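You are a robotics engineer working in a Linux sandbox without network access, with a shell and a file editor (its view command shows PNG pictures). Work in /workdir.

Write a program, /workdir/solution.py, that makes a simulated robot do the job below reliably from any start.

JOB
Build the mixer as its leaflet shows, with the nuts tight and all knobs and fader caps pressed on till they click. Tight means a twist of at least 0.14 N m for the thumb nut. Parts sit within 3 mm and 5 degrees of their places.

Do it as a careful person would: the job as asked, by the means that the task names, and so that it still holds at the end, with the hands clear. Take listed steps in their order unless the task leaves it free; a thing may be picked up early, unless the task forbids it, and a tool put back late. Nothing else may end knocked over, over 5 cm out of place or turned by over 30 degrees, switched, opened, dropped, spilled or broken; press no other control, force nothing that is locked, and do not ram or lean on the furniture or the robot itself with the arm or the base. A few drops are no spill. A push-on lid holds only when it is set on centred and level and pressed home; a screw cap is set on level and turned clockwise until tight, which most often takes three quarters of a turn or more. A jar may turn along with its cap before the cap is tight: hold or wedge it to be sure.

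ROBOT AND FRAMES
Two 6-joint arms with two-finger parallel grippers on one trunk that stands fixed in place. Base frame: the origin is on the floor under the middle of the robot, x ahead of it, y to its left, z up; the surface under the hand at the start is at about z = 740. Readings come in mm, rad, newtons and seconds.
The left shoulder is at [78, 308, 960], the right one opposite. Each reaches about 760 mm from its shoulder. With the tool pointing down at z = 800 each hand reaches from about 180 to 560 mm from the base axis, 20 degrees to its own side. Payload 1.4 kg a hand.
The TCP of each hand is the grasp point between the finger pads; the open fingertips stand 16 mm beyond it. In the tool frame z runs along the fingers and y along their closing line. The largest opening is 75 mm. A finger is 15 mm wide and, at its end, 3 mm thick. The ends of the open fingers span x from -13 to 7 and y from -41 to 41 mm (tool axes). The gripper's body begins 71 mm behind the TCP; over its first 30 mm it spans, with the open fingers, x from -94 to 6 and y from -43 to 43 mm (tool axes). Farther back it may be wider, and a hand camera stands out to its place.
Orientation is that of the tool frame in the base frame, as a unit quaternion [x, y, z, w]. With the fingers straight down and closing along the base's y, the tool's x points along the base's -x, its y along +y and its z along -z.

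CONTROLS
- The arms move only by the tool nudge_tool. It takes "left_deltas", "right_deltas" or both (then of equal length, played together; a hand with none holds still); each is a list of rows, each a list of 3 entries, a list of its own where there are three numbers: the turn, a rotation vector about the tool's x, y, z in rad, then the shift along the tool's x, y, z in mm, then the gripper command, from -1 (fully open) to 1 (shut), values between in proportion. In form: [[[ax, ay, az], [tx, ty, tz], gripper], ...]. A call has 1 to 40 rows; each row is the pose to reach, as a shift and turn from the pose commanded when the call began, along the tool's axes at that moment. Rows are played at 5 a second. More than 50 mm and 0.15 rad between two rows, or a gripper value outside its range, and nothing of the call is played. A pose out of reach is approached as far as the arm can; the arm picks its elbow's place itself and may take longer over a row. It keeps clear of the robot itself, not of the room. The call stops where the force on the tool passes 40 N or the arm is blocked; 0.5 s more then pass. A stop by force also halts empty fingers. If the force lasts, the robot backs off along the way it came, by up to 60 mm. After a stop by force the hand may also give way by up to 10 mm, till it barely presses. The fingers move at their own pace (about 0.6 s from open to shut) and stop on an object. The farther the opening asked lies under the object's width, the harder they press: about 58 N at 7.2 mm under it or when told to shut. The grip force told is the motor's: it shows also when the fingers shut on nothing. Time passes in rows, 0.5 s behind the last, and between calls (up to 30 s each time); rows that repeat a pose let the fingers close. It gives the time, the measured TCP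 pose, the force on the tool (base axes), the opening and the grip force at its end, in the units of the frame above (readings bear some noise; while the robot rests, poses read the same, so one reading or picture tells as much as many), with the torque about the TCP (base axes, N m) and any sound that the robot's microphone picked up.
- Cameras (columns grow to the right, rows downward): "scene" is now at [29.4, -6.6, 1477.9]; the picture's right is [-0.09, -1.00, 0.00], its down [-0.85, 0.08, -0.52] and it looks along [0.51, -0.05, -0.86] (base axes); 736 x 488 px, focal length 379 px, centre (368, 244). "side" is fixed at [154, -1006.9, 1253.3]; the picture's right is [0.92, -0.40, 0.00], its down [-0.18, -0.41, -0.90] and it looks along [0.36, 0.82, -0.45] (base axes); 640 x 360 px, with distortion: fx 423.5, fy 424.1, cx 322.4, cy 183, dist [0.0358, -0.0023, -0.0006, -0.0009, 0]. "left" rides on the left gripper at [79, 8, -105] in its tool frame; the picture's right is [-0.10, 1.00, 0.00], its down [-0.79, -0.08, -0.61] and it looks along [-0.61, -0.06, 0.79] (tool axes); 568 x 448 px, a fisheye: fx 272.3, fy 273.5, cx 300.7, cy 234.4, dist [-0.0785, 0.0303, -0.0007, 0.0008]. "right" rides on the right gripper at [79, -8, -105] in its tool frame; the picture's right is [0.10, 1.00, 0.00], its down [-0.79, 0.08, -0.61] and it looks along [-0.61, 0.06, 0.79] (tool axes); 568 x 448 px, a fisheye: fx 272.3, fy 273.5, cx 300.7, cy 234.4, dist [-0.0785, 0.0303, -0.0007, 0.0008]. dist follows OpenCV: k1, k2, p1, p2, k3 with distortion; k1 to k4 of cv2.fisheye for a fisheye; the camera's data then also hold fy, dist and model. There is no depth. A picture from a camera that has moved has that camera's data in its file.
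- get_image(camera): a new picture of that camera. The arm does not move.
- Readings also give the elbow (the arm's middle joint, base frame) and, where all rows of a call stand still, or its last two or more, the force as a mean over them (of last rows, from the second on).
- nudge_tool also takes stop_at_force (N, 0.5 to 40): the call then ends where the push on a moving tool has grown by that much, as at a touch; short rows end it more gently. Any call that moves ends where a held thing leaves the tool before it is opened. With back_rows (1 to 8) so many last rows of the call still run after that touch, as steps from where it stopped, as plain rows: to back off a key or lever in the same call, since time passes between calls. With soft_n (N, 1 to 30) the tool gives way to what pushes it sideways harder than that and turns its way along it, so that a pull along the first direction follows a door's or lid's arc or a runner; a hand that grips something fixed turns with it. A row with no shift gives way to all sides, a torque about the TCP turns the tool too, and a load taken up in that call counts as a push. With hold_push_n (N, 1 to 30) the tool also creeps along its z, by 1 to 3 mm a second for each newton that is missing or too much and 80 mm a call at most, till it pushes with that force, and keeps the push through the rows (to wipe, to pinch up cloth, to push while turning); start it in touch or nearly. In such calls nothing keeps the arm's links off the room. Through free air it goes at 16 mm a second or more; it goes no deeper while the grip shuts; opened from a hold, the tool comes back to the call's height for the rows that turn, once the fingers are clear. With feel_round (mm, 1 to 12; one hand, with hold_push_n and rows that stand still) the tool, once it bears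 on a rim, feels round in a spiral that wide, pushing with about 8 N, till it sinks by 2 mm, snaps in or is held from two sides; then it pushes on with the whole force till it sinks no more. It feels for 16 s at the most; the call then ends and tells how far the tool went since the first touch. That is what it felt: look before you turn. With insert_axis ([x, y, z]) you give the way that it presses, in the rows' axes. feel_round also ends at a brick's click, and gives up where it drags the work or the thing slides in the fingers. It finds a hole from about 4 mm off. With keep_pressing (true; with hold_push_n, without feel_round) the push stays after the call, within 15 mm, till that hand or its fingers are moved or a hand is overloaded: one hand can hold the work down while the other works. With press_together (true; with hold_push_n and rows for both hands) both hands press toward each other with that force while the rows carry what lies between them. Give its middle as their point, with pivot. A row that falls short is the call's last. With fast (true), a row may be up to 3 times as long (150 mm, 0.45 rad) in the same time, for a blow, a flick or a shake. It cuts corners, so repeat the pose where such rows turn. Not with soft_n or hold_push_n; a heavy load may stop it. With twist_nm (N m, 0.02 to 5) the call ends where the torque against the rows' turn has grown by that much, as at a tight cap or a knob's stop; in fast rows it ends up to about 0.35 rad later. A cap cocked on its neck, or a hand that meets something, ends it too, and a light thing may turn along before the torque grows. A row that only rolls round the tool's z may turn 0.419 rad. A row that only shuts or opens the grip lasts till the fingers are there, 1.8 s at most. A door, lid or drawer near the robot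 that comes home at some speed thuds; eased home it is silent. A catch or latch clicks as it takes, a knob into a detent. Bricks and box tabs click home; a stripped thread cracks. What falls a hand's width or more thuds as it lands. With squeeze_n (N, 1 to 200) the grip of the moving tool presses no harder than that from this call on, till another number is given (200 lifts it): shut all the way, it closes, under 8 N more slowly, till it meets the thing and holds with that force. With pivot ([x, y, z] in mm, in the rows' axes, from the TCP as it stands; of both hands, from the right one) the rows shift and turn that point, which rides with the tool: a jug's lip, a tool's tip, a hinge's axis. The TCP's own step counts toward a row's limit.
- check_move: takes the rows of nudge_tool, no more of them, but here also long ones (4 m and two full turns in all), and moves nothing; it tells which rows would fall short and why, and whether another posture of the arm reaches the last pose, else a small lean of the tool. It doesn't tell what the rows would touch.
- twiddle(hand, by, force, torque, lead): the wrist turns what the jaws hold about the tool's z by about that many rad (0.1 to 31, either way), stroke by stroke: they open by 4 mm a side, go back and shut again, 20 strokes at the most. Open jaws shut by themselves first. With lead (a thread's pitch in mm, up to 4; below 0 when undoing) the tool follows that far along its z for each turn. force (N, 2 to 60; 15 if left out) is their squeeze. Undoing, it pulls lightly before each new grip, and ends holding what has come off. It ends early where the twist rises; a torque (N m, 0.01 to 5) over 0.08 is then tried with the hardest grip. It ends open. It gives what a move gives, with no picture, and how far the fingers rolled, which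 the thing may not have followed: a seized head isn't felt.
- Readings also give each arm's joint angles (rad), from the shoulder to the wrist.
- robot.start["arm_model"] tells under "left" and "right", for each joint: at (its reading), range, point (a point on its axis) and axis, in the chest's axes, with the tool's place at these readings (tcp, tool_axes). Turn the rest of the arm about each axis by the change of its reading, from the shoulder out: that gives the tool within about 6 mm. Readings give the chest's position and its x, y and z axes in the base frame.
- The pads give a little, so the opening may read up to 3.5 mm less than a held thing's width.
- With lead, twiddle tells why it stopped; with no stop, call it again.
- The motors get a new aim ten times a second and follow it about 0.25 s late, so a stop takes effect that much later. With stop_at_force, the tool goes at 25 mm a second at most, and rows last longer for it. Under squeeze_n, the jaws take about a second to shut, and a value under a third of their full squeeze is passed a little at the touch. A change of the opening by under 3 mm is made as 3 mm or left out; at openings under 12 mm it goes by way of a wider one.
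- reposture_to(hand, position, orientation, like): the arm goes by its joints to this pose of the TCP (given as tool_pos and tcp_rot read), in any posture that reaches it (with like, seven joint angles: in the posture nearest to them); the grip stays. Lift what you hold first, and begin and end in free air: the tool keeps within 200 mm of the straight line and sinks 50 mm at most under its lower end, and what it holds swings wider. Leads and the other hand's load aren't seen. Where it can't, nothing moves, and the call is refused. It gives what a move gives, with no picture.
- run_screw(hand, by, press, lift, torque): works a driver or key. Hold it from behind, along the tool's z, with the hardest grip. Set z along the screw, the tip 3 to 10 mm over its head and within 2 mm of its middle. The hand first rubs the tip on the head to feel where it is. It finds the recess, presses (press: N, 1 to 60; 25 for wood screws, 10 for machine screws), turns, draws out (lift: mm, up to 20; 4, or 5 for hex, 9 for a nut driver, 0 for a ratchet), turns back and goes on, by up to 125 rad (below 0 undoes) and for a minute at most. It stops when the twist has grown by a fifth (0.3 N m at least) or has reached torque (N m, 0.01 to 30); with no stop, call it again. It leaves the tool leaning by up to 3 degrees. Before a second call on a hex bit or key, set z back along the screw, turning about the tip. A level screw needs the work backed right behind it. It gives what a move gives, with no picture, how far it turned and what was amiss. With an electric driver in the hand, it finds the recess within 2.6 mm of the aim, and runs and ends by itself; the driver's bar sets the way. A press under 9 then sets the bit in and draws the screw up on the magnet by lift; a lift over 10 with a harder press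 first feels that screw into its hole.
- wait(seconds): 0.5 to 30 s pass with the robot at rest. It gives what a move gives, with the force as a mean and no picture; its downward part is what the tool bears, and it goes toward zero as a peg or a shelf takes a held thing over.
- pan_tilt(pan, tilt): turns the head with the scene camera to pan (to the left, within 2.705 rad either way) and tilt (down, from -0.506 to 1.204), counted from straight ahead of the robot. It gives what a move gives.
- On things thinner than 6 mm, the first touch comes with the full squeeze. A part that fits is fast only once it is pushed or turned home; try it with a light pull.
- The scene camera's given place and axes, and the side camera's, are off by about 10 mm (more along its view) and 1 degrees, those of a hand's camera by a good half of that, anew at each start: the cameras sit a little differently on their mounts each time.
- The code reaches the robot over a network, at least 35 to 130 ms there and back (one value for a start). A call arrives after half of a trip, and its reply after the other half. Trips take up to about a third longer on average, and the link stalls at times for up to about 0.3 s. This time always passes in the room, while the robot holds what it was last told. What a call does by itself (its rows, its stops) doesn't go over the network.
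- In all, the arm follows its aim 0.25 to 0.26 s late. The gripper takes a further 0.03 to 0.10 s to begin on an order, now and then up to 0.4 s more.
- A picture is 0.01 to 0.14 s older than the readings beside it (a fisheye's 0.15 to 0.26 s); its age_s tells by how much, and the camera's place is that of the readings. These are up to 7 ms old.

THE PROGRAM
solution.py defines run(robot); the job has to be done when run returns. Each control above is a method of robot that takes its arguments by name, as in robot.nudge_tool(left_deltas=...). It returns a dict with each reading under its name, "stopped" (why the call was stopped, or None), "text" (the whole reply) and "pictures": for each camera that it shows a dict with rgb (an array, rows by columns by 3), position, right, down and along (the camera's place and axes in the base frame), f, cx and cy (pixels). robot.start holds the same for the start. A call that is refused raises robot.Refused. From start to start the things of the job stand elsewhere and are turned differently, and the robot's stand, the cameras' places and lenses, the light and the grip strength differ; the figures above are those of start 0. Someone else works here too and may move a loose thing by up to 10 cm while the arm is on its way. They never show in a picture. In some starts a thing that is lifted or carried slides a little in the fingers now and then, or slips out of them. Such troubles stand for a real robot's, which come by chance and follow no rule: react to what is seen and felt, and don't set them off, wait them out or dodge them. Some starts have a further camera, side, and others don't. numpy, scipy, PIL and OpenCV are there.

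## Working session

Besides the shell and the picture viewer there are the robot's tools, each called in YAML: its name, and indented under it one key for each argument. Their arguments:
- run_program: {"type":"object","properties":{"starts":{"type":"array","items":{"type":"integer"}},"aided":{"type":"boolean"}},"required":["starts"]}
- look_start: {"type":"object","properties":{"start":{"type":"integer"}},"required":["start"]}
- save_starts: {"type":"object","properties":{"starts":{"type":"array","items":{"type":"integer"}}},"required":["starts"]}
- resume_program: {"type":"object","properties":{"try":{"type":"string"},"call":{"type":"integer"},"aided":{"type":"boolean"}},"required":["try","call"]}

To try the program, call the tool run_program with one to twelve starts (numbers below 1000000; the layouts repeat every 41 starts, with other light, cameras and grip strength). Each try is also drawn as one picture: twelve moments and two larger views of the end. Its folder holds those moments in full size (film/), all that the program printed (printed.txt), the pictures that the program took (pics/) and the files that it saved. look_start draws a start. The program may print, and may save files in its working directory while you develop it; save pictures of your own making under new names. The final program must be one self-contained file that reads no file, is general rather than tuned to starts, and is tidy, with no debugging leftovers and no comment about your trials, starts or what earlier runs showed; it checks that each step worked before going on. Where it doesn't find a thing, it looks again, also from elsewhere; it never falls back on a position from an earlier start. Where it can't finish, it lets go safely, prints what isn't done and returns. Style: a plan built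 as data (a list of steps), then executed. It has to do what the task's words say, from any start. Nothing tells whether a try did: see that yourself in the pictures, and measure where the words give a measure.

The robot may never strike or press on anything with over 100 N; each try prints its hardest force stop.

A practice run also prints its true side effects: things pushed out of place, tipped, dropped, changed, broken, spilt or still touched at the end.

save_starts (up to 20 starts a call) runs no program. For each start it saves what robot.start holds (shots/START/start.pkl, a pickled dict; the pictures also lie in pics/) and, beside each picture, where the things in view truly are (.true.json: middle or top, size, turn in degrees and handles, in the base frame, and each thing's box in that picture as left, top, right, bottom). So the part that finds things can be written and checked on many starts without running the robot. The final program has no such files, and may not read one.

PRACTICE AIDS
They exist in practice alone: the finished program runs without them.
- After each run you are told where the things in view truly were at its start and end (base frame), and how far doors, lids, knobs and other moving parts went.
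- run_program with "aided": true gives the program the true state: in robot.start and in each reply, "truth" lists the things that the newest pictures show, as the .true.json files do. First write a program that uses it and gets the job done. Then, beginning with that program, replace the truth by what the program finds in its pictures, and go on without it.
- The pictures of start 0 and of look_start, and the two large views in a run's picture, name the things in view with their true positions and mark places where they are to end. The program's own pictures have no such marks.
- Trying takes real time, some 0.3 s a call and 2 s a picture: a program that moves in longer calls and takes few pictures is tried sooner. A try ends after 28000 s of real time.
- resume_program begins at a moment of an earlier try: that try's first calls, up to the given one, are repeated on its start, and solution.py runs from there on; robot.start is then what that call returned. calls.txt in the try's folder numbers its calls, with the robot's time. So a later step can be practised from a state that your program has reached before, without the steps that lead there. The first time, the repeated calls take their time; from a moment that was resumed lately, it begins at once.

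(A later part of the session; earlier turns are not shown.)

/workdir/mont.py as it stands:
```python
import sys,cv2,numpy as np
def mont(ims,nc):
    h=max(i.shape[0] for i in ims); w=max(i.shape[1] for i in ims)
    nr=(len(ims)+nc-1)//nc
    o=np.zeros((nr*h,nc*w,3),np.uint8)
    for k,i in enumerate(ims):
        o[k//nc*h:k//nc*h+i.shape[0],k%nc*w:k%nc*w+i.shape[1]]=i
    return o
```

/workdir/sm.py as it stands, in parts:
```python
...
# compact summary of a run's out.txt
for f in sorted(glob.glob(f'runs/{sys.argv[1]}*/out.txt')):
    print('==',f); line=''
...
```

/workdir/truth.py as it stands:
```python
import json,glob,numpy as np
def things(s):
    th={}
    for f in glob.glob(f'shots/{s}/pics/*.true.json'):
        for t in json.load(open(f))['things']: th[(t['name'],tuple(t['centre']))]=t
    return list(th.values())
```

```bash
cd /workdir; sed -i "s|runs/{sys.argv\[1\]}\*/out.txt|runs/{sys.argv[1]}/out.txt|" sm.py; for s in 16 7; do python3 sm.py 030_start$s | cut -c1-300 | grep -v '^ *$'| tail -32; done
```

```text
card of channel 3 #174 t266: slide_in[194]
main card #195 t296: slide_in[215]
faceplate #216 t327: take_plate[226]
  !! faceplate: the faceplate does not go over the shafts
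    leave_plate[328] put_back[328] free_hands[330]
  !! see case r #352 q0.76 1287 REJECTED jump [0. 0.] res [ 3.2 37.5  1.7] [-0.1  0.2  2. ]
    SURVEY#352(15 parts) take_plate[366] lay_plate[389]
thumb nut 1 #390 t533: pick nut(356,-305) T(r,15,w19,tilt20) (0.0,5.2,-0.6) (2.1,1.8,0.0) (-0.5,0.2,-2.0)
  !! thumb nut 1: the case is not where it was
    free_hands[423]
  !! see rack l #445 q0.90 340 REJECTED jump [0. 0.] res [-0.2  0.3  1.4] [  -0.2    0.3 -179.9]
    SURVEY#445(14 parts) tw tw H0.27 screw_down[479]
thumb nut 2 #479 t793: pick nut(465,-285) T(r,0,w19,tilt0) set_down[493] pick nut(365,41) T(l,-6,w19,tilt4) (-1.5,3.0,-1.2) (0.5,-0.0,-2.6) H4.22 tw tw tw H0.84 screw_down[559]
thumb nut 3 #559 t1040:
  !! thumb nut 3: no nut part is to be seen
    free_hands[563]
  !! see rack l #585 q0.90 345 REJECTED jump [0. 0.] res [0.1 0.2 0.8] [  0.2  -0.4 180. ]
    SURVEY#585(13 parts) pick nut(456,190) T(l,6,w19,tilt4) (-0.9,4.2,-0.6) (-0.5,0.4,-1.9) H4.85 tw tw H0.11 screw_down[650]
thumb nut 4 #650 t1299:
  !! thumb nut 4: no nut part is to be seen
    free_hands[654] SURVEY#676(12 parts) pick nut(503,282) T(l,27,w19,tilt32) (0.1,0.4,-2.0) (1.0,-1.0,-1.5) H H H
  !! thumb nut 4: the nut part has not stayed on its pin
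    free_hands[709] SURVEY#731(14 parts)
  !! thumb nut 4: no nut part is to be seen
    free_hands[731]
  !! see rack l #753 q0.89 337 REJECTED jump [0. 0.] res [-0.1  0.2  1.2] [  0.1  -0.  179.9]
    SURVEY#753(13 parts)
  !! thumb nut 4: no nut part is to be seen
    free_hands[753] SURVEY#775(13 parts)
  !! thumb nut 4: no nut part is to be seen
    free_hands[776]
  !! Not done: thumb nut 4, red gain knob 1, red gain knob 2, red gain knob 3, blue tone knob 1, blue tone knob 2, blue tone knob 3, black main knob, yellow knob, fader cap 1,
    SURVEY#24(15 parts) pick red(379,110) T(l,0,w17,tilt0) set_down[36] pick blue(424,101) T(l,0,w17,tilt0) set_down[50] pick yellow(382,45) T(r,2,w17,tilt0) set_down[63] pick nut(443,-90) T(r,0,w19,tilt0) set_down[76] drag_case[99]
card of channel 1 #99 t155: slide_in[124]
card of channel 2 #125 t193: slide_in[146]
card of channel 3 #147 t226: slide_in[164]
main card #165 t257: slide_in[184]
faceplate #185 t290: take_plate[195] leave_plate[201] take_plate[214] lay_plate[245]
thumb nut 1 #246 t375: pick nut(397,204) T(l,-6,w19,tilt0) (0.1,3.4,-0.2) (-0.9,-0.1,-2.3) H7.30 tw tw H0.80 screw_down[303]
thumb nut 2 #303 t582: pick nut(450,219) T(l,-1,w19,tilt8) (-0.1,3.3,0.4) (-1.0,-0.1,-2.0) H5.64 tw tw H0.05 screw_down[358]
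thumb nut 3 #358 t788: pick nut(468,-358) T(r,-6,w19,tilt4) (2.9,4.0,-8.5)
  !! thumb nut 3: the nut part does not meet its pin
    set_down[385] put_back[385] free_hands[386]
  !! see rack l #408 q0.86 389 REJECTED jump [0. 0.] res [-0.5  0.9  1. ] [   0.     1.  -179.7]
    SURVEY#408(13 parts) pick nut(354,-321) T(r,-6,w19,tilt4) (3.4,4.2,-7.2)
  !! thumb nut 3: the nut part does not meet its pin
    set_down[430] put_back[430] free_hands[431]
  !! see rack l #453 q0.91 393 REJECTED jump [0. 0.] res [0.6 2.4 1.3] [  -0.2    0.7 -180. ]
    SURVEY#453(13 parts) pick nut(370,-320) T(r,-6,w19,tilt4) (3.5,5.6,-8.8)
  !! thumb nut 3: the nut part does not meet its pin
    set_down[474] put_back[474] free_hands[475]
  !! see rack l #497 q0.90 399 REJECTED jump [0. 0.] res [-0.1 -0.1  1.5] [  -0.4    0.5 -180. ]
    SURVEY#497(13 parts) pick nut(368,-319) T(r,-6,w19,tilt4)
  !! see case r #508 q0.75 482 REJECTED jump [0. 0.] res [-4.6 -0.7  6. ] [0.9 2.4 0.4]
  !! see case r #508 q0.75 482 REJECTED jump [0. 0.] res [-4.6 -0.7  6. ] [0.9 2.4 0.4]
  !! see case r #508 q0.75 482 REJECTED jump [0. 0.] res [0. 0. 6.] [ 0.9  2.4 -0. ]
  !! thumb nut 3: the case is not where it was
    set_down[516] put_back[516] free_hands[517] SURVEY#539(13 parts) pick nut(371,-322) T(r,-6,w19,tilt4)
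  !! see case r #549 q0.75 467 REJECTED jump [0. 0.] res [-5.   0.3  6.4] [0.9 2.4 0.5]
  !! see case r #549 q0.75 467 REJECTED jump [0. 0.] res [-5.   0.3  6.4] [0.9 2.4 0.5]
  !! see case r #549 q0.75 467 REJECTED jump [0. 0.] res [0.  0.  6.4] [0.9 2.4 0. ]
  !! thumb nut 3: the case is not where it was
    set_down[557] put_back[557] free_hands[558]
  !! Not done: thumb nut 3, thumb nut 4, red gain knob 1, red gain knob 2, red gain knob 3, blue tone knob 1, blue tone knob 2, blue tone knob 3, black main knob, yellow knob,
```

```bash
cd /workdir; for s in 1 2 4 12 13; do python3 sm.py 030_start$s | cut -c1-220 | grep -v '^ *$' | grep -v '^card\|^main card\|see rack' ; done
```

```text
== runs/030_start1/out.txt
case in front of the robot #0 t0: free_hands[2]
  !! see case l #24 q0.88 995 REJECTED jump [0. 0.] res [567.2 103.7  -5.3] [ -0.8   0.9 -82.5]
  !! see plate r #24 q0.93 274 REJECTED jump [0. 0.] res [ 541.1 -284.8    3.5] [ -0.9   0.  -98.1]
    SURVEY#24(16 parts) pick red(380,-21) T(r,0,w17,tilt0) set_down[37] pick cap(332,129) T(l,3,w13,tilt0) set_down[50] pick black(388,99) T(l,0,w28,tilt0) set_down[61] pick cap(312,-56) T(r,6,w24,tilt0) set_down[74] pic
faceplate #196 t324: take_plate[206]
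  !! #208 stopped in row 4 (right hand): the held thing left the tool; the commanded pose is now the measured one
  !! faceplate: the plate slipped out of the right hand
    free_hands[213]
  !! see plate r #235 q0.93 242 REJECTED jump [0. 0.] res [ -1.4 -13.3   0.6] [-0.1  0.2 -0.2]
    SURVEY#235(15 parts) take_plate[247] lay_plate[269]
thumb nut 1 #270 t432: pick nut(368,297) T(l,-7,w19,tilt0) (0.2,4.4,0.3) (-0.4,-0.6,-0.1) (-0.6,-0.4,-0.2) (-0.5,1.1,-2.4) H5.15 tw tw H1.78 screw_down[337]
thumb nut 2 #337 t658: pick nut(344,423) T(l,-9,w19,tilt0) (-0.2,4.6,-0.5) (0.1,-0.4,-2.1) H5.16 tw tw H1.04 screw_down[396]
thumb nut 3 #396 t878: pick nut(337,-208) T(r,-6,w19,tilt4) (7.6,3.8,-16.3)
  !! thumb nut 3: the nut part does not meet its pin
    set_down[426] put_back[426] free_hands[427] SURVEY#449(13 parts) pick nut(324,-172) T(r,-6,w19,tilt4) (7.9,3.1,-13.7)
  !! thumb nut 3: the nut part does not meet its pin
    set_down[472] put_back[472] free_hands[473] SURVEY#495(13 parts) pick nut(324,-171) T(r,-6,w19,tilt4) (-0.8,3.1,2.2) (7.8,-1.4,-15.2)
  !! thumb nut 3: the nut part does not go over its pin
    set_down[522] put_back[522] free_hands[523] SURVEY#545(14 parts) pick nut(320,-173) T(r,-6,w19,tilt4) (8.5,2.9,-15.7)
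  !! thumb nut 3: the nut part does not meet its pin
    set_down[567] put_back[567] free_hands[568] SURVEY#590(13 parts)
  !! #594 stopped in row 4 (right hand): the force on the tool changed by as much as was asked; the commanded pose now lies on the row's line, as far along as t
  !! #595 stopped in row 3 (right hand): the force on the tool changed by as much as was asked; the commanded pose now lies on the row's line, as far along as t
  !! thumb nut 3: the right hand met something
    free_hands[601]
  !! Not done: thumb nut 3, thumb nut 4, red gain knob 1, red gain knob 2, red gain knob 3, blue tone knob 1, blue tone knob 2, blue tone knob 3, black main knob, yellow knob,
== runs/030_start2/out.txt
case in front of the robot #0 t0: free_hands[2]
  !! see case r #24 q0.81 504 REJECTED jump [0. 0.] res [646.2  22.9  22.7] [  4.1  -4.2 -90.9]
  !! see plate r #24 q1.00 260 REJECTED jump [0. 0.] res [ 618.1 -324.9    0.5] [  0.8   0.3 179.4]
    SURVEY#24(15 parts) pick red(406,7) T(r,0,w17,tilt0) set_down[36] pick red(472,132) T(l,3,w17,tilt0) set_down[48] pick cap(436,163) T(l,6,w13,tilt0) set_down[61] pick blue(433,-129) T(r,0,w17,tilt0) set_down[77] pick
faceplate #241 t368: take_plate[251] lay_plate[270]
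thumb nut 1 #271 t410: pick nut(473,190) T(l,-7,w19,tilt0) (0.4,4.0,-0.1) (-0.1,0.2,-1.9) H7.46 tw tw H0.31 screw_down[331]
thumb nut 2 #331 t621: pick nut(471,393) T(l,-2,w19,tilt8) (-1.6,4.7,-2.2) (0.3,-0.4,-2.1) H6.80 tw tw H-0.27 screw_down[394]
thumb nut 3 #394 t861: pick nut(413,-188) T(r,-6,w19,tilt4) (-0.5,3.7,-2.7) (-0.2,-0.2,-0.8) (-0.2,-0.6,-0.9) (-2.4,-0.7,-1.9) H6.77 tw tw H0.63 screw_down[467]
thumb nut 4 #467 t1098: pick nut(661,486) T(l,37,w19,tilt36) set_down[483] pick nut(373,-3) T(r,3,w19,tilt12) (0.9,2.7,0.1) (1.2,-2.0,-0.1) (-1.0,0.3,-2.5) H6.05 tw tw H0.55 screw_down[555]
red gain knob 1 #555 t1362: pick red(367,193) T(l,6,w17,tilt0) (0.1,4.1,-1.1) (0.7,-0.2,-10.2) snap press2T H-0.25
red gain knob 2 #587 t1416: pick red(498,-207) T(r,20,w17,tilt20) (0.7,4.2,-0.9) (1.3,-0.1,-0.0) (-0.3,-0.7,-12.5) snap press2T H-1.29
red gain knob 3 #624 t1475: pick red(352,-188) T(r,13,w17,tilt0) (-0.6,4.5,1.4) (-0.3,2.6,0.0) (0.4,-0.1,-11.0) snap press3T H1.28
blue tone knob 1 #659 t1528: pick blue(458,318) T(l,0,w17,tilt0) (-0.0,3.1,-0.5) (-0.1,0.5,-0.1) (0.0,-0.8,-11.9) snap press3T H0.52
blue tone knob 2 #696 t1588: pick blue(430,226) T(l,4,w17,tilt0) (-0.1,3.3,-0.8) (-0.3,-1.4,0.1) (-0.1,1.3,0.0) (-0.7,-0.2,-12.2) snap press1T H-0.13
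blue tone knob 3 #734 t1645: pick blue(352,-249) T(r,5,w17,tilt0) (-1.3,4.9,0.7) (-1.4,0.1,-12.2) snap press3T H2.05
black main knob #768 t1699: pick black(586,-193) T(r,13,w28,tilt0) (-0.6,4.1,0.6) (-0.0,0.6,-0.0) (-0.7,0.4,-0.0) (-1.1,-0.7,-0.1) (1.9,-1.5,0.3) (-0.6,0.2,-0.1) (-0.1,1.3,-11.8) snap press3T H0.85
yellow knob #827 t1790: pick yellow(448,-340) T(r,7,w17,tilt0) (0.7,3.9,1.7) (0.7,-0.2,0.2) (0.3,-0.1,-12.2) snap press3T H1.04
fader cap 1 #859 t1837: pick cap(366,311) T(l,1,w13,tilt0) (-0.6,3.4,-0.0) (-1.5,-0.5,0.0) (0.3,-1.1,-8.4) snap press3T H0.76
fader cap 2 #896 t1893: pick cap(364,249) T(l,2,w13,tilt0) (-1.5,2.6,0.1) (-0.9,-0.6,-8.3) snap press3T H H-0.01
fader cap 3 #928 t1939: pick cap(336,-306) T(r,1,w13,tilt0) (-0.4,4.4,1.5) (-0.1,-0.4,-8.3) snap press2T H0.05
last look #959 t1988: H1.70 H-1.19 H-0.28 H H-0.43 H-0.96 H-0.87 H-0.38 H-0.74 H-0.07 H0.03 H H-0.01 H-0.40 H-0.36 H-1.03 H-0.08
  !! The mixer is built.
== runs/030_start4/out.txt
case in front of the robot #0 t0: free_hands[2]
  !! see case r #24 q0.77 413 REJECTED jump [0. 0.] res [686.  -10.2   9.2] [  1.5   2.4 -96.8]
  !! see case r #24 q0.83 155 REJECTED jump [0. 0.] res [-2.5 -0.7  1. ] [-0.5 -1.7 -0.2]
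  !! see plate r #24 q0.91 188 REJECTED jump [0. 0.] res [ 768.  -406.     0.2] [ 0.3  0.3 39.9]
    SURVEY#24(15 parts) pick red(434,127) T(l,0,w17,tilt0) set_down[36] pick blue(446,-50) T(r,0,w17,tilt0) set_down[49] pick yellow(533,-101) T(r,8,w17,tilt0) set_down[60] pick nut(444,21) T(l,1,w19,tilt0) set_down[72] 
faceplate #203 t326: take_plate[212] leave_plate[218] take_plate[226] leave_plate[232] take_plate[245] lay_plate[276]
thumb nut 1 #277 t436: pick nut(489,202) T(l,-6,w19,tilt4) (-2.1,3.5,-0.3) (-1.4,-0.2,-1.8) H6.43 tw tw H0.19 screw_down[333]
thumb nut 2 #333 t642: pick nut(430,217) T(l,19,w19,tilt24) (0.2,4.0,0.0) (-0.4,0.5,-1.2) (3.4,-4.4,1.2) (0.1,-2.0,1.0) (0.7,-2.1,1.0) (-0.5,-1.4,1.0) (-0.4,0.4,-1.1) (0.1,0.5,-1.1) (0.1,0.5,-1.1) (-0.1,0.5,-1.1) (-1.6,0
  !! thumb nut 2: the nut part does not go over its pin
    set_down[440] put_back[440] free_hands[441]
  !! see case l #463 q0.89 367 REJECTED jump [0. 0.] res [-3.5  4.1 -2.7] [ 0.3 -0.   1.9]
    SURVEY#463(14 parts) pick nut(488,203) T(l,15,w19,tilt20) (-0.1,1.6,-0.9) (0.7,-0.6,0.1) (-1.2,-0.1,-2.0) H5.75 tw tw H-0.06 screw_down[533]
thumb nut 3 #533 t1076: pick nut(456,-289) T(r,-6,w19,tilt4) (-0.4,3.4,0.6) (-0.3,0.5,-1.9) H6.25 tw tw H0.51 screw_down[590]
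thumb nut 4 #590 t1282: pick nut(451,169) T(l,4,w19,tilt0) set_down[605] pick nut(424,-3) T(r,18,w19,tilt24) (-0.4,3.3,-1.2) (-0.0,-0.1,-2.1) H5.86 tw tw H0.15 screw_down[684]
red gain knob 1 #684 t1549: pick red(430,307) T(l,20,w17,tilt20) (1.0,2.3,-0.4) (-0.4,-0.7,-11.9) snap press2T H-1.38
red gain knob 2 #714 t1596: pick red(540,389) T(l,24,w17,tilt24) (0.9,1.2,-0.5) (0.6,-0.9,-12.4) snap press1T H0.63
red gain knob 3 #743 t1639: pick red(499,-251) T(r,24,w17,tilt24) (0.7,4.9,0.2) (0.8,2.5,0.0) (-0.3,-0.3,-12.3) snap press3T H-1.69
blue tone knob 1 #773 t1687: pick blue(433,-219) T(r,28,w17,tilt28) (1.6,3.3,0.7) (0.1,-0.3,-12.5) snap press2T H-0.36
blue tone knob 2 #802 t1732: pick blue(431,-338) T(r,24,w17,tilt20) (0.2,3.5,1.7) (-0.2,-0.7,-10.9) snap press3T H0.42
blue tone knob 3 #832 t1779: pick blue(447,-166) T(r,26,w17,tilt20) (0.7,4.5,1.7) (0.7,2.1,-0.1) (-0.3,-0.9,-12.2) snap press3T H-0.53
black main knob #863 t1826: pick black(488,-467) T(r,1,w28,tilt0) (-3.0,2.2,0.0) (-0.6,-0.2,-12.3) snap press3T H1.25
yellow knob #890 t1869: pick yellow(493,-187) T(r,20,w17,tilt20) (1.6,4.2,-0.5) (0.0,0.6,-12.5) snap press2T H0.21
fader cap 1 #918 t1910: pick cap(464,257) T(l,3,w24,tilt0) (-0.4,5.6,0.4) (-1.3,0.8,-0.0) (-1.5,0.2,0.1) (-0.4,0.2,-8.4) snap press1T H0.20
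fader cap 2 #950 t1960: pick cap(577,-207) T(r,18,w13,tilt16) (0.4,4.5,1.7) (0.4,0.6,-0.2) (-0.6,-0.1,-0.2) (-0.6,-0.2,-0.2) (1.6,0.4,-8.6) snap press3T H-1.04
fader cap 3 #991 t2026: pick cap(489,-349) T(r,9,w24,tilt4) (-2.1,3.3,1.6) (-1.4,-0.3,-0.0) (-0.2,-0.2,-8.5) snap press2T H0.26
last look #1021 t2072: H0.03 H-1.22 H-0.09 H H-0.61 H H-0.09 H-0.19 H-0.57 H0.06 H-0.46 H-0.23 H-0.06 H0.15 H0.66 H-0.45 H
  !! last look: not seen in place: red
    free_hands[1028]
    SURVEY#1050(0 parts) H-0.03 H-1.11 H-0.24 H H-0.45 H-0.75 H H-0.03 H-0.55 H1.48 H-0.59 H H0.09 H0.10 H0.55 H-0.46 H-0.23 H-0.36
  !! The mixer is built.
== runs/030_start12/out.txt
case in front of the robot #0 t0: free_hands[2]
  !! see case l #24 q0.88 775 REJECTED jump [0. 0.] res [575.  -87.5  20. ] [  1.9  -5.2 -86.5]
  !! see plate r #24 q0.92 229 REJECTED jump [0. 0.] res [ 575.3 -371.7    0.5] [  -0.5    0.2 -107.7]
    SURVEY#24(15 parts) pick yellow(388,-125) T(r,0,w17,tilt0) set_down[37]
  !! case in front of the robot: the cap part is not where it was
    free_hands[47] SURVEY#69(15 parts) pick nut(437,-128) T(r,4,w19,tilt0) set_down[80] pick red(337,-113) T(r,0,w17,tilt0) set_down[91] pick blue(390,58) T(l,0,w17,tilt0) set_down[105] pick cap(410,-77) T(r,5,w13,tilt0)
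faceplate #257 t412: take_plate[269] lay_plate[286]
thumb nut 1 #287 t454: pick nut(296,310) T(l,-6,w19,tilt4) (0.0,2.9,-2.4) (0.1,-0.5,-3.1) H6.21 tw tw H0.85 screw_down[343]
thumb nut 2 #343 t660: pick nut(371,248) T(l,-1,w19,tilt8) (0.6,3.7,-2.3) (0.3,1.3,0.1) (1.0,-1.2,0.0) (-2.3,-0.1,-2.1) H4.72 tw tw H0.62 screw_down[410]
thumb nut 3 #410 t885: pick nut(412,-405) T(r,-6,w19,tilt4) (-0.1,5.0,-0.5) (0.6,1.0,-0.1) (0.5,-0.0,-2.2) H5.90 tw tw H0.85 screw_down[472]
thumb nut 4 #472 t1112: pick nut(403,-293) T(r,-6,w19,tilt4) (-0.5,2.9,1.5) (0.6,0.2,-1.2) (1.3,0.3,-1.8) H5.09 tw tw H0.76 screw_down[531]
red gain knob 1 #531 t1324: pick red(320,251) T(l,6,w17,tilt0) (1.3,4.4,-2.7) (-0.2,1.2,-0.2) (0.9,-1.6,-0.4) (0.3,-0.2,-12.3) snap press2T H-1.05
red gain knob 2 #570 t1386: pick red(341,-292) T(r,16,w17,tilt16) (1.3,5.7,2.3) (1.7,1.8,-0.1) (-0.2,0.0,-12.4) snap press3T H0.22
red gain knob 3 #605 t1446: pick red(368,-339) T(r,8,w17,tilt0) (-0.6,4.1,1.4) (-0.2,0.2,-11.7) snap press2T H1.50
blue tone knob 1 #635 t1492: pick blue(292,369) T(l,0,w17,tilt0) (0.6,4.0,-2.0) (0.8,-1.3,-0.1) (1.5,-1.0,-0.1) (-1.1,0.9,-12.0) snap press4T H-0.27
blue tone knob 2 #681 t1570: pick blue(356,361) T(l,4,w17,tilt0) (-1.3,1.9,-0.6) (-0.3,-1.9,-0.0) (-0.1,-1.4,0.0) (-1.2,1.1,-11.5) snap press2T H1.10
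blue tone knob 3 #720 t1632: pick blue(310,195) T(l,8,w17,tilt0) (0.8,5.0,-1.2) (1.5,0.1,0.1) (0.5,0.2,-11.4) snap press4T H0.54
black main knob #756 t1687: pick black(340,-236) T(r,0,w28,tilt0) (-0.5,5.4,0.5) (-0.6,1.6,0.0) (-0.3,0.2,-12.2) snap press2T H1.07
yellow knob #785 t1736: pick yellow(403,-231) T(r,2,w17,tilt0) (-2.9,6.1,1.1) (-1.4,1.1,-11.7) snap press1T H-0.53
fader cap 1 #815 t1781: pick cap(360,180) T(l,3,w24,tilt0) (0.7,3.5,-0.2) (-1.0,-0.6,-7.9) snap press1T H0.29
fader cap 2 #843 t1824: pick cap(467,-223) T(r,2,w24,tilt0) (-1.5,3.9,2.0) (-0.8,0.4,-8.3) snap press2T H0.31
fader cap 3 #872 t1872: pick cap(355,-398) T(r,2,w13,tilt0) (-0.9,4.7,1.0) (-0.3,0.5,-8.4) snap press2T H0.15
last look #898 t1914: H1.64 H-0.58 H-0.16 H H-0.75 H1.97 H-0.82 H-0.89 H0.01 H-0.56 H0.11 H0.31 H-0.67 H1.40 H0.47 H-1.19
  !! The mixer is built.
== runs/030_start13/out.txt
case in front of the robot #0 t0: free_hands[2]
  !! see case r #24 q0.89 606 REJECTED jump [0. 0.] res [ 648.8 -104.4   18.1] [  3.3  -4.6 -94.3]
  !! see plate r #24 q0.91 164 REJECTED jump [0. 0.] res [ 661.1 -416.7   -0.2] [ -0.3   0.6 -14.9]
    SURVEY#24(15 parts)
  !! case in front of the robot: the red part is not where it was
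    free_hands[34] SURVEY#56(15 parts) pick red(443,-125) T(r,0,w17,tilt0) set_down[68] pick blue(438,12) T(l,1,w17,tilt0) set_down[81] pick red(397,-35) T(r,0,w17,tilt0) set_down[94] pick cap(479,-187) T(r,14,w13,tilt12
faceplate #299 t477: take_plate[311] leave_plate[317] take_plate[332] lay_plate[354]
thumb nut 1 #355 t560: pick nut(443,265) T(l,-6,w19,tilt0) (-0.3,5.7,1.5) (-0.2,1.4,-0.1) (-0.1,-0.1,-2.3) H6.89 tw tw H-0.20 screw_down[416]
thumb nut 2 #416 t773: pick nut(390,-214) T(l,25,w19,tilt32) (2.4,5.5,-2.1) (2.7,0.9,-0.1) (-0.2,-0.3,-1.8) H6.03 tw tw H-0.75 screw_down[478]
thumb nut 3 #478 t989: pick nut(413,-410) T(r,-6,w19,tilt4) (1.3,4.6,-3.3) (0.5,0.5,1.3) (0.8,-0.2,-0.4) (-3.3,0.6,-0.1) (2.6,0.5,0.8) (-0.7,0.9,-0.0) (-0.7,0.8,-0.3) (0.6,-1.3,-0.6) (-0.3,0.0,-2.9) H6.75 tw tw H0.77 scr
thumb nut 4 #566 t1243:
  !! thumb nut 4: no nut part is to be seen
    free_hands[570] SURVEY#592(12 parts)
  !! thumb nut 4: no nut part is to be seen
    free_hands[592]
    SURVEY#614(11 parts) pick nut(456,174) T(l,0,w19,tilt0) set_down[628] pick nut(365,-2) T(r,-1,w19,tilt8) (2.1,5.7,-1.8) (1.1,1.7,0.1) (-0.8,0.5,-2.2) H6.06 tw tw H0.89 screw_down[690]
red gain knob 1 #690 t1545: pick red(367,323) T(l,7,w17,tilt0) (-0.7,4.2,-0.1) (-0.4,0.0,-11.1) snap press3T H0.06
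red gain knob 2 #722 t1595: pick red(348,-320) T(r,20,w17,tilt20) (1.5,4.4,0.1) (1.9,0.7,-0.0) (-0.7,-0.7,-12.4) snap press2T H0.10
red gain knob 3 #758 t1653: pick red(350,-261) T(r,10,w17,tilt0) (-1.8,3.8,0.3) (-0.8,-0.1,-12.3) snap press3T H0.55
blue tone knob 1 #785 t1694: pick blue(418,209) T(l,0,w17,tilt0) (0.2,3.5,-1.9) (-0.2,-0.2,-11.5) snap press2T H H-0.28
blue tone knob 2 #816 t1740: pick blue(382,267) T(l,5,w17,tilt0) (-0.3,3.3,-1.6) (0.2,0.5,-0.1) (-0.3,-1.4,-0.2) (-0.0,0.8,-11.8) snap press3T H0.13
blue tone knob 3 #860 t1808: pick blue(369,177) T(l,11,w17,tilt0) (0.7,5.0,-0.9) (1.7,0.8,-0.0) (0.3,-0.0,-12.3) snap press2T H0.98
black main knob #897 t1868: pick black(451,-361) T(r,0,w28,tilt0) (-1.0,3.3,-0.3) (-0.8,0.0,-11.8) snap press2T H0.05
yellow knob #927 t1917: pick yellow(461,-256) T(r,5,w17,tilt0) (-0.9,5.4,0.6) (0.3,-0.4,-11.2) snap press1T H0.25
fader cap 1 #959 t1963: pick cap(396,-292) T(r,15,w13,tilt12) (0.7,3.2,0.4) (0.2,0.3,-8.4) snap press2T H0.32
fader cap 2 #986 t2004: pick cap(350,-380) T(r,4,w13,tilt0) (0.7,4.0,1.2) (-0.5,-0.0,-8.3) snap press3T H0.81
fader cap 3 #1019 t2059: pick cap(353,-438) T(r,2,w13,tilt0) (0.4,4.0,0.6) (0.2,-0.2,-8.4) snap press2T H0.95
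last look #1049 t2107: H H-1.12 H0.02 H H-0.42 H-0.96 H-0.76 H-0.02 H-0.53 H-0.57 H-0.28 H-0.53 H1.61 H0.53 H0.39 H-0.59 H-1.16
  !! The mixer is built.
```

```bash
cd /workdir; cat dv.py t22.py; awk '/STEP thumb nut 3/,/SURVEY/' runs/030_start1/out.txt | cut -c1-170; awk '/STEP thumb nut 3/,/SURVEY/' runs/030_start7/out.txt | cut -c1-170
```

```text
import json,glob,pickle,cv2,numpy as np
import mixer as M
from mixer import *
from mont import mont
from truth import things
np.set_printoptions(precision=2,suppress=True,linewidth=170)
def rdir(run): return sorted(glob.glob(f'/workdir/runs/{run}*'))[0]
def load(run,i):
    f=glob.glob(f'{rdir(run)}/pics/{int(i):03d}_*.png')[0]; d=json.load(open(f[:-3]+'json')); d['rgb']=cv2.imread(f)[...,::-1].copy(); c=Picture(d); c.name=f.split('_')[-1][:-4]; return c
def save(im,f='v/a.png'): cv2.imwrite('/workdir/'+f,np.ascontiguousarray(im[...,::-1]))
def shot(s): return pickle.load(open(f'/workdir/shots/{s}/start.pkl','rb'))
def draw(pic,fits,k=2,gamma=.75,crop=None):
    im=cv2.resize((255*(pic.rgb/255.)**gamma).astype(np.uint8),None,fx=k,fy=k,interpolation=cv2.INTER_CUBIC); P=[]
    for f in fits:
        o=getattr(f,'outline',f)
        if not hasattr(o,'pixels'): continue
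        good=getattr(f,'found',np.ones(len(o),bool)); P.append(o.pixels)
        for p,g in zip(o.pixels,good): cv2.circle(im,tuple(np.round((p+.5)*k-.5).astype(int)),1 if k>2.4 else 0,(0,255,255) if g else (255,0,255),-1)
    if crop is not None and P:
        uv=np.vstack(P); a=np.maximum((uv.min(0)-crop)*k,0).astype(int); b=((uv.max(0)+crop)*k).astype(int); im=im[a[1]:b[1],a[0]:b[0]]
    return np.ascontiguousarray(im[::-1,::-1] if pic.fisheye is not None else im)
class OffView(View):
    tool=property(lambda s:s._tool)
def offview(pic,tool,tic,opening,tint,held=()):
    v=OffView.__new__(OffView); v._tool=tool
    a=type('A',(),{})(); a.picture=lambda:pic; a.reading=tool; a.fingers=lambda:(finger_model(opening),tic); a.carried=lambda:list(held); a.table_tint=tint; a.tool_in_camera=tic; a.opening=opening
    View.__init__(v,a); return v
def records(run):
    f=open(rdir(run)+'/views.pkl','rb'); out=[]
    while 1:
        try: out.append(pickle.load(f))
        except EOFError: break
    fs=[x for x in sorted(glob.glob(rdir(run)+'/pics/*_[lr]*.png'),key=lambda x:int(x.split('/')[-1].split('_')[0])) if int(x.split('/')[-1].split('_')[0])>0]
    pos=[np.array(json.load(open(x[:-3]+'json'))['position']) for x in fs]; k=0
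    for r in out:
        while k<len(fs) and norm(pos[k]-r['position'])>.3: k+=1
        r['id']=int(fs[k].split('/')[-1].split('_')[0]) if k<len(fs) else None; k+=1
    return {r['n']:r for r in out}
def loadmodel(k): return PART_MODELS.get(k) or (plate_model() if k=='plate' else card_model(False))
def view(run,n,R=None):
    r=(R or records(run))[n]; v=offview(load(run,r['id']),r['tool'],r['tic'],r['opening'],r['tint'],[(loadmodel(r['load'][0]),r['tic']@r['load'][1])] if r['load'] else []); v.rec=r; return v
from dv import *
import sys
run=sys.argv[1]; R=records(run); print(list(R))
ims=[]
for n in map(int,sys.argv[2:]):
    v=view(run,n,R); c=v.picture.project(apply(v.rec['tic'],(0,0,22)))
    x,y=c.astype(int); im=v.picture.rgb.copy(); k=5
    im=cv2.resize((255*(im/255.)**.75).astype(np.uint8),None,fx=k,fy=k,interpolation=cv2.INTER_CUBIC); im2=im.copy()
    f=locate(v.picture,closed_model()+GROUND,inv(v.camera)@v.rec['things']['case'],LOOSE,[v.fingers,*v.held],20)
    os=[f.outline.pixels]+[Outline(v.picture,m,T,[v.fingers],2).pixels for m,T in v.held]
    for p in np.vstack(os): cv2.circle(im2,tuple(np.round((p+.5)*k-.5).astype(int)),1,(0,255,255),-1)
    ims.append(np.vstack([i[(y-50)*k:(y+30)*k,(x-40)*k:(x+40)*k][::-1,::-1] for i in (im,im2)]))
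save(np.hstack(ims))
STEP thumb nut 3 #396 t878
[396-405] pick nut(337,-208) T(r,-6,w19,tilt4) -> 
    see case r #407 q0.73 506  jump [-0.7  0.1] res [-1.7  0.   0.4] [-0.3  0.2  0. ]
    see case r #410 q0.74 480  jump [-0.4  0.2] res [-1.5  0.2  0.4] [-0.3  0.2  0.1]
[405-410] hover R(op17.4) case (111.0,-76.0,60.5;0.0) 12 2.00 -> (404.5,17.5,740.4;-87.4)
    held (7.6,3.8,-16.3)
[405-417] thread RAISED Trouble('the nut part does not meet its pin')
thumb nut 3: the nut part does not meet its pin
[419-426] set_down R(op31.4) (325.0,-170.0,740.0;-105.0) -> 
[417-426] put_back R(op31.4) -> 
[417-427] free_hands -> 
    see case l #449 q0.70 813  jump [-0.3 -0.1] res [-0.5 -0.2  1.3] [ 0.1 -0.1  0.1]
    see case l #449 q0.91 490  jump [0.2 0. ] res [-0.3 -0.3  0.2] [-0.1  0.  -0.2]
    see case l #449 q0.70 784  jump [-0.1  0.1] res [-0.4  0.1  1.5] [-0.1  0.   0. ]
    see case r #449 q0.76 821  jump [-0.1 -0.1] res [-0.2 -0.7  1.6] [-0.2 -0.  -0.1]
    see case r #449 q0.76 728  jump [-0.3 -0. ] res [0.1 0.  1.8] [-0.1 -0.4 -0.1]
    see case r #449 q0.80 444  jump [-0.2 -0.2] res [-1.4  0.2  0.7] [ 0.2 -0.   0.1]
    see case r #449 q0.79 275  jump [-0.4 -0.3] res [0.  0.7 0.5] [ 0.6 -0.4 -0. ]
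    see rack l #449 q0.92 419  jump [-0. -0.] res [-0.5  1.   0.3] [0.3 0.1 0. ]
    see rack l #449 q0.94 226  jump [-0.1  0.1] res [-0.4  2.   0.8] [ 0.2 -0.1  0.2]
    see rack l #449 q0.90 357  jump [-0.  0.] res [0.3 1.  0.7] [ 0.1 -0.   0. ]
    see rack l #449 q0.91 316  jump [ 0.  -0.1] res [0.8 0.2 0.9] [0.3 0.  0. ]
    see rack l #449 q0.96 318  jump [ 0.1 -0. ] res [0.2 0.4 0.5] [-0.1  0.1 -0.1]
    see rack l #449 q0.95 253  jump [ 0. -0.] res [ 0.3 -0.4  0.2] [-0.1 -0.  -0.1]
    see rack l #449 q0.96 235  jump [-0.1  0. ] res [ 0.  -0.1  0.9] [ 0.  -0.1 -0.1]
SURVEY #449 case(404.8,16.8,740.0;-87.7) rack(529.7,374.1,740.0;-90.0) red(421,277) yellow(391,-205) cap(324,220) blue(592,-111) blue(391,360) cap(410,518) nut(328,-171) 
STEP thumb nut 3 #358 t788
[358-367] pick nut(468,-358) T(r,-6,w19,tilt4) -> 
    see case r #369 q0.71 502  jump [0.8 0.1] res [-0.  -0.4  1.1] [0.  0.5 0.1]
    see case r #372 q0.73 504  jump [ 0.4 -0. ] res [-0.1 -0.6  0.3] [-0.   0.5 -0. ]
[367-372] hover R(op16.8) case (111.0,-76.0,60.5;0.0) 12 2.00 -> (432.5,-1.6,740.3;-90.4)
    held (2.9,4.0,-8.5)
[367-377] thread RAISED Trouble('the nut part does not meet its pin')
thumb nut 3: the nut part does not meet its pin
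[379-385] set_down R(op30.7) (355.0,-320.0,740.0;-135.0) -> 
[377-385] put_back R(op30.7) -> 
[377-386] free_hands -> 
    see case r #408 q0.72 761  jump [0.1 0.2] res [0.5 0.6 1.2] [ 0. -0.  0.]
    see case r #408 q0.71 725  jump [-0.1 -0.2] res [-0.7 -0.8  1.5] [-0.1  0.1 -0.1]
    see case r #408 q0.85 484  jump [-0.1 -0.3] res [-0.4 -0.   1.1] [ 0.2 -0.   0.1]
    see case r #408 q0.83 395  jump [-0.3 -0.5] res [ 0.6 -1.2  0.6] [ 0.1 -0.2 -0.1]
    see case l #408 q0.88 510  jump [-0.1  0.1] res [-0.4 -0.4  1.1] [-0.2 -0.1 -0.1]
    see case l #408 q0.70 691  jump [-0.2  0.2] res [-1.8  0.5  1.9] [ 0.1 -0.1 -0.1]
    see rack l #408 q0.86 389 REJECTED jump [0. 0.] res [-0.5  0.9  1. ] [   0.     1.  -179.7]
    see rack l #408 q0.86 389  jump [-0.  -2.4] res [0.  2.1 0.9] [ 0.6 -0.   0. ]
    see rack l #408 q0.89 212  jump [-0.8  0. ] res [ 0.4  3.3 -0.2] [ 0.8 -0.4  0.1]
    see rack l #408 q0.85 358  jump [0.2 0.5] res [1.2 2.6 2.1] [ 0.4 -0.1 -0.1]
    see rack l #408 q0.86 390  jump [-0.1 -0.3] res [0.5 0.4 1.4] [ 0.4  0.  -0.3]
    see rack l #408 q0.88 334  jump [0.1 0.2] res [1.  0.7 0.7] [-0.1 -0.2 -0.2]
    see rack l #408 q0.87 276  jump [-0.1  0. ] res [ 0.3 -0.1 -0.2] [-0.1 -0.2 -0.3]
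    see rack l #408 q0.92 267  jump [-0.1 -0. ] res [ 0.3 -0.1  0.7] [ 0.  -0.1 -0.2]
SURVEY #408 case(432.2,-1.8,740.0;-90.5) rack(572.2,291.8,740.0;87.4) black(442,-206) yellow(355,-201) cap(450,324) blue(509,-255) red(397,-172) cap(585,-223) red(378,259
```

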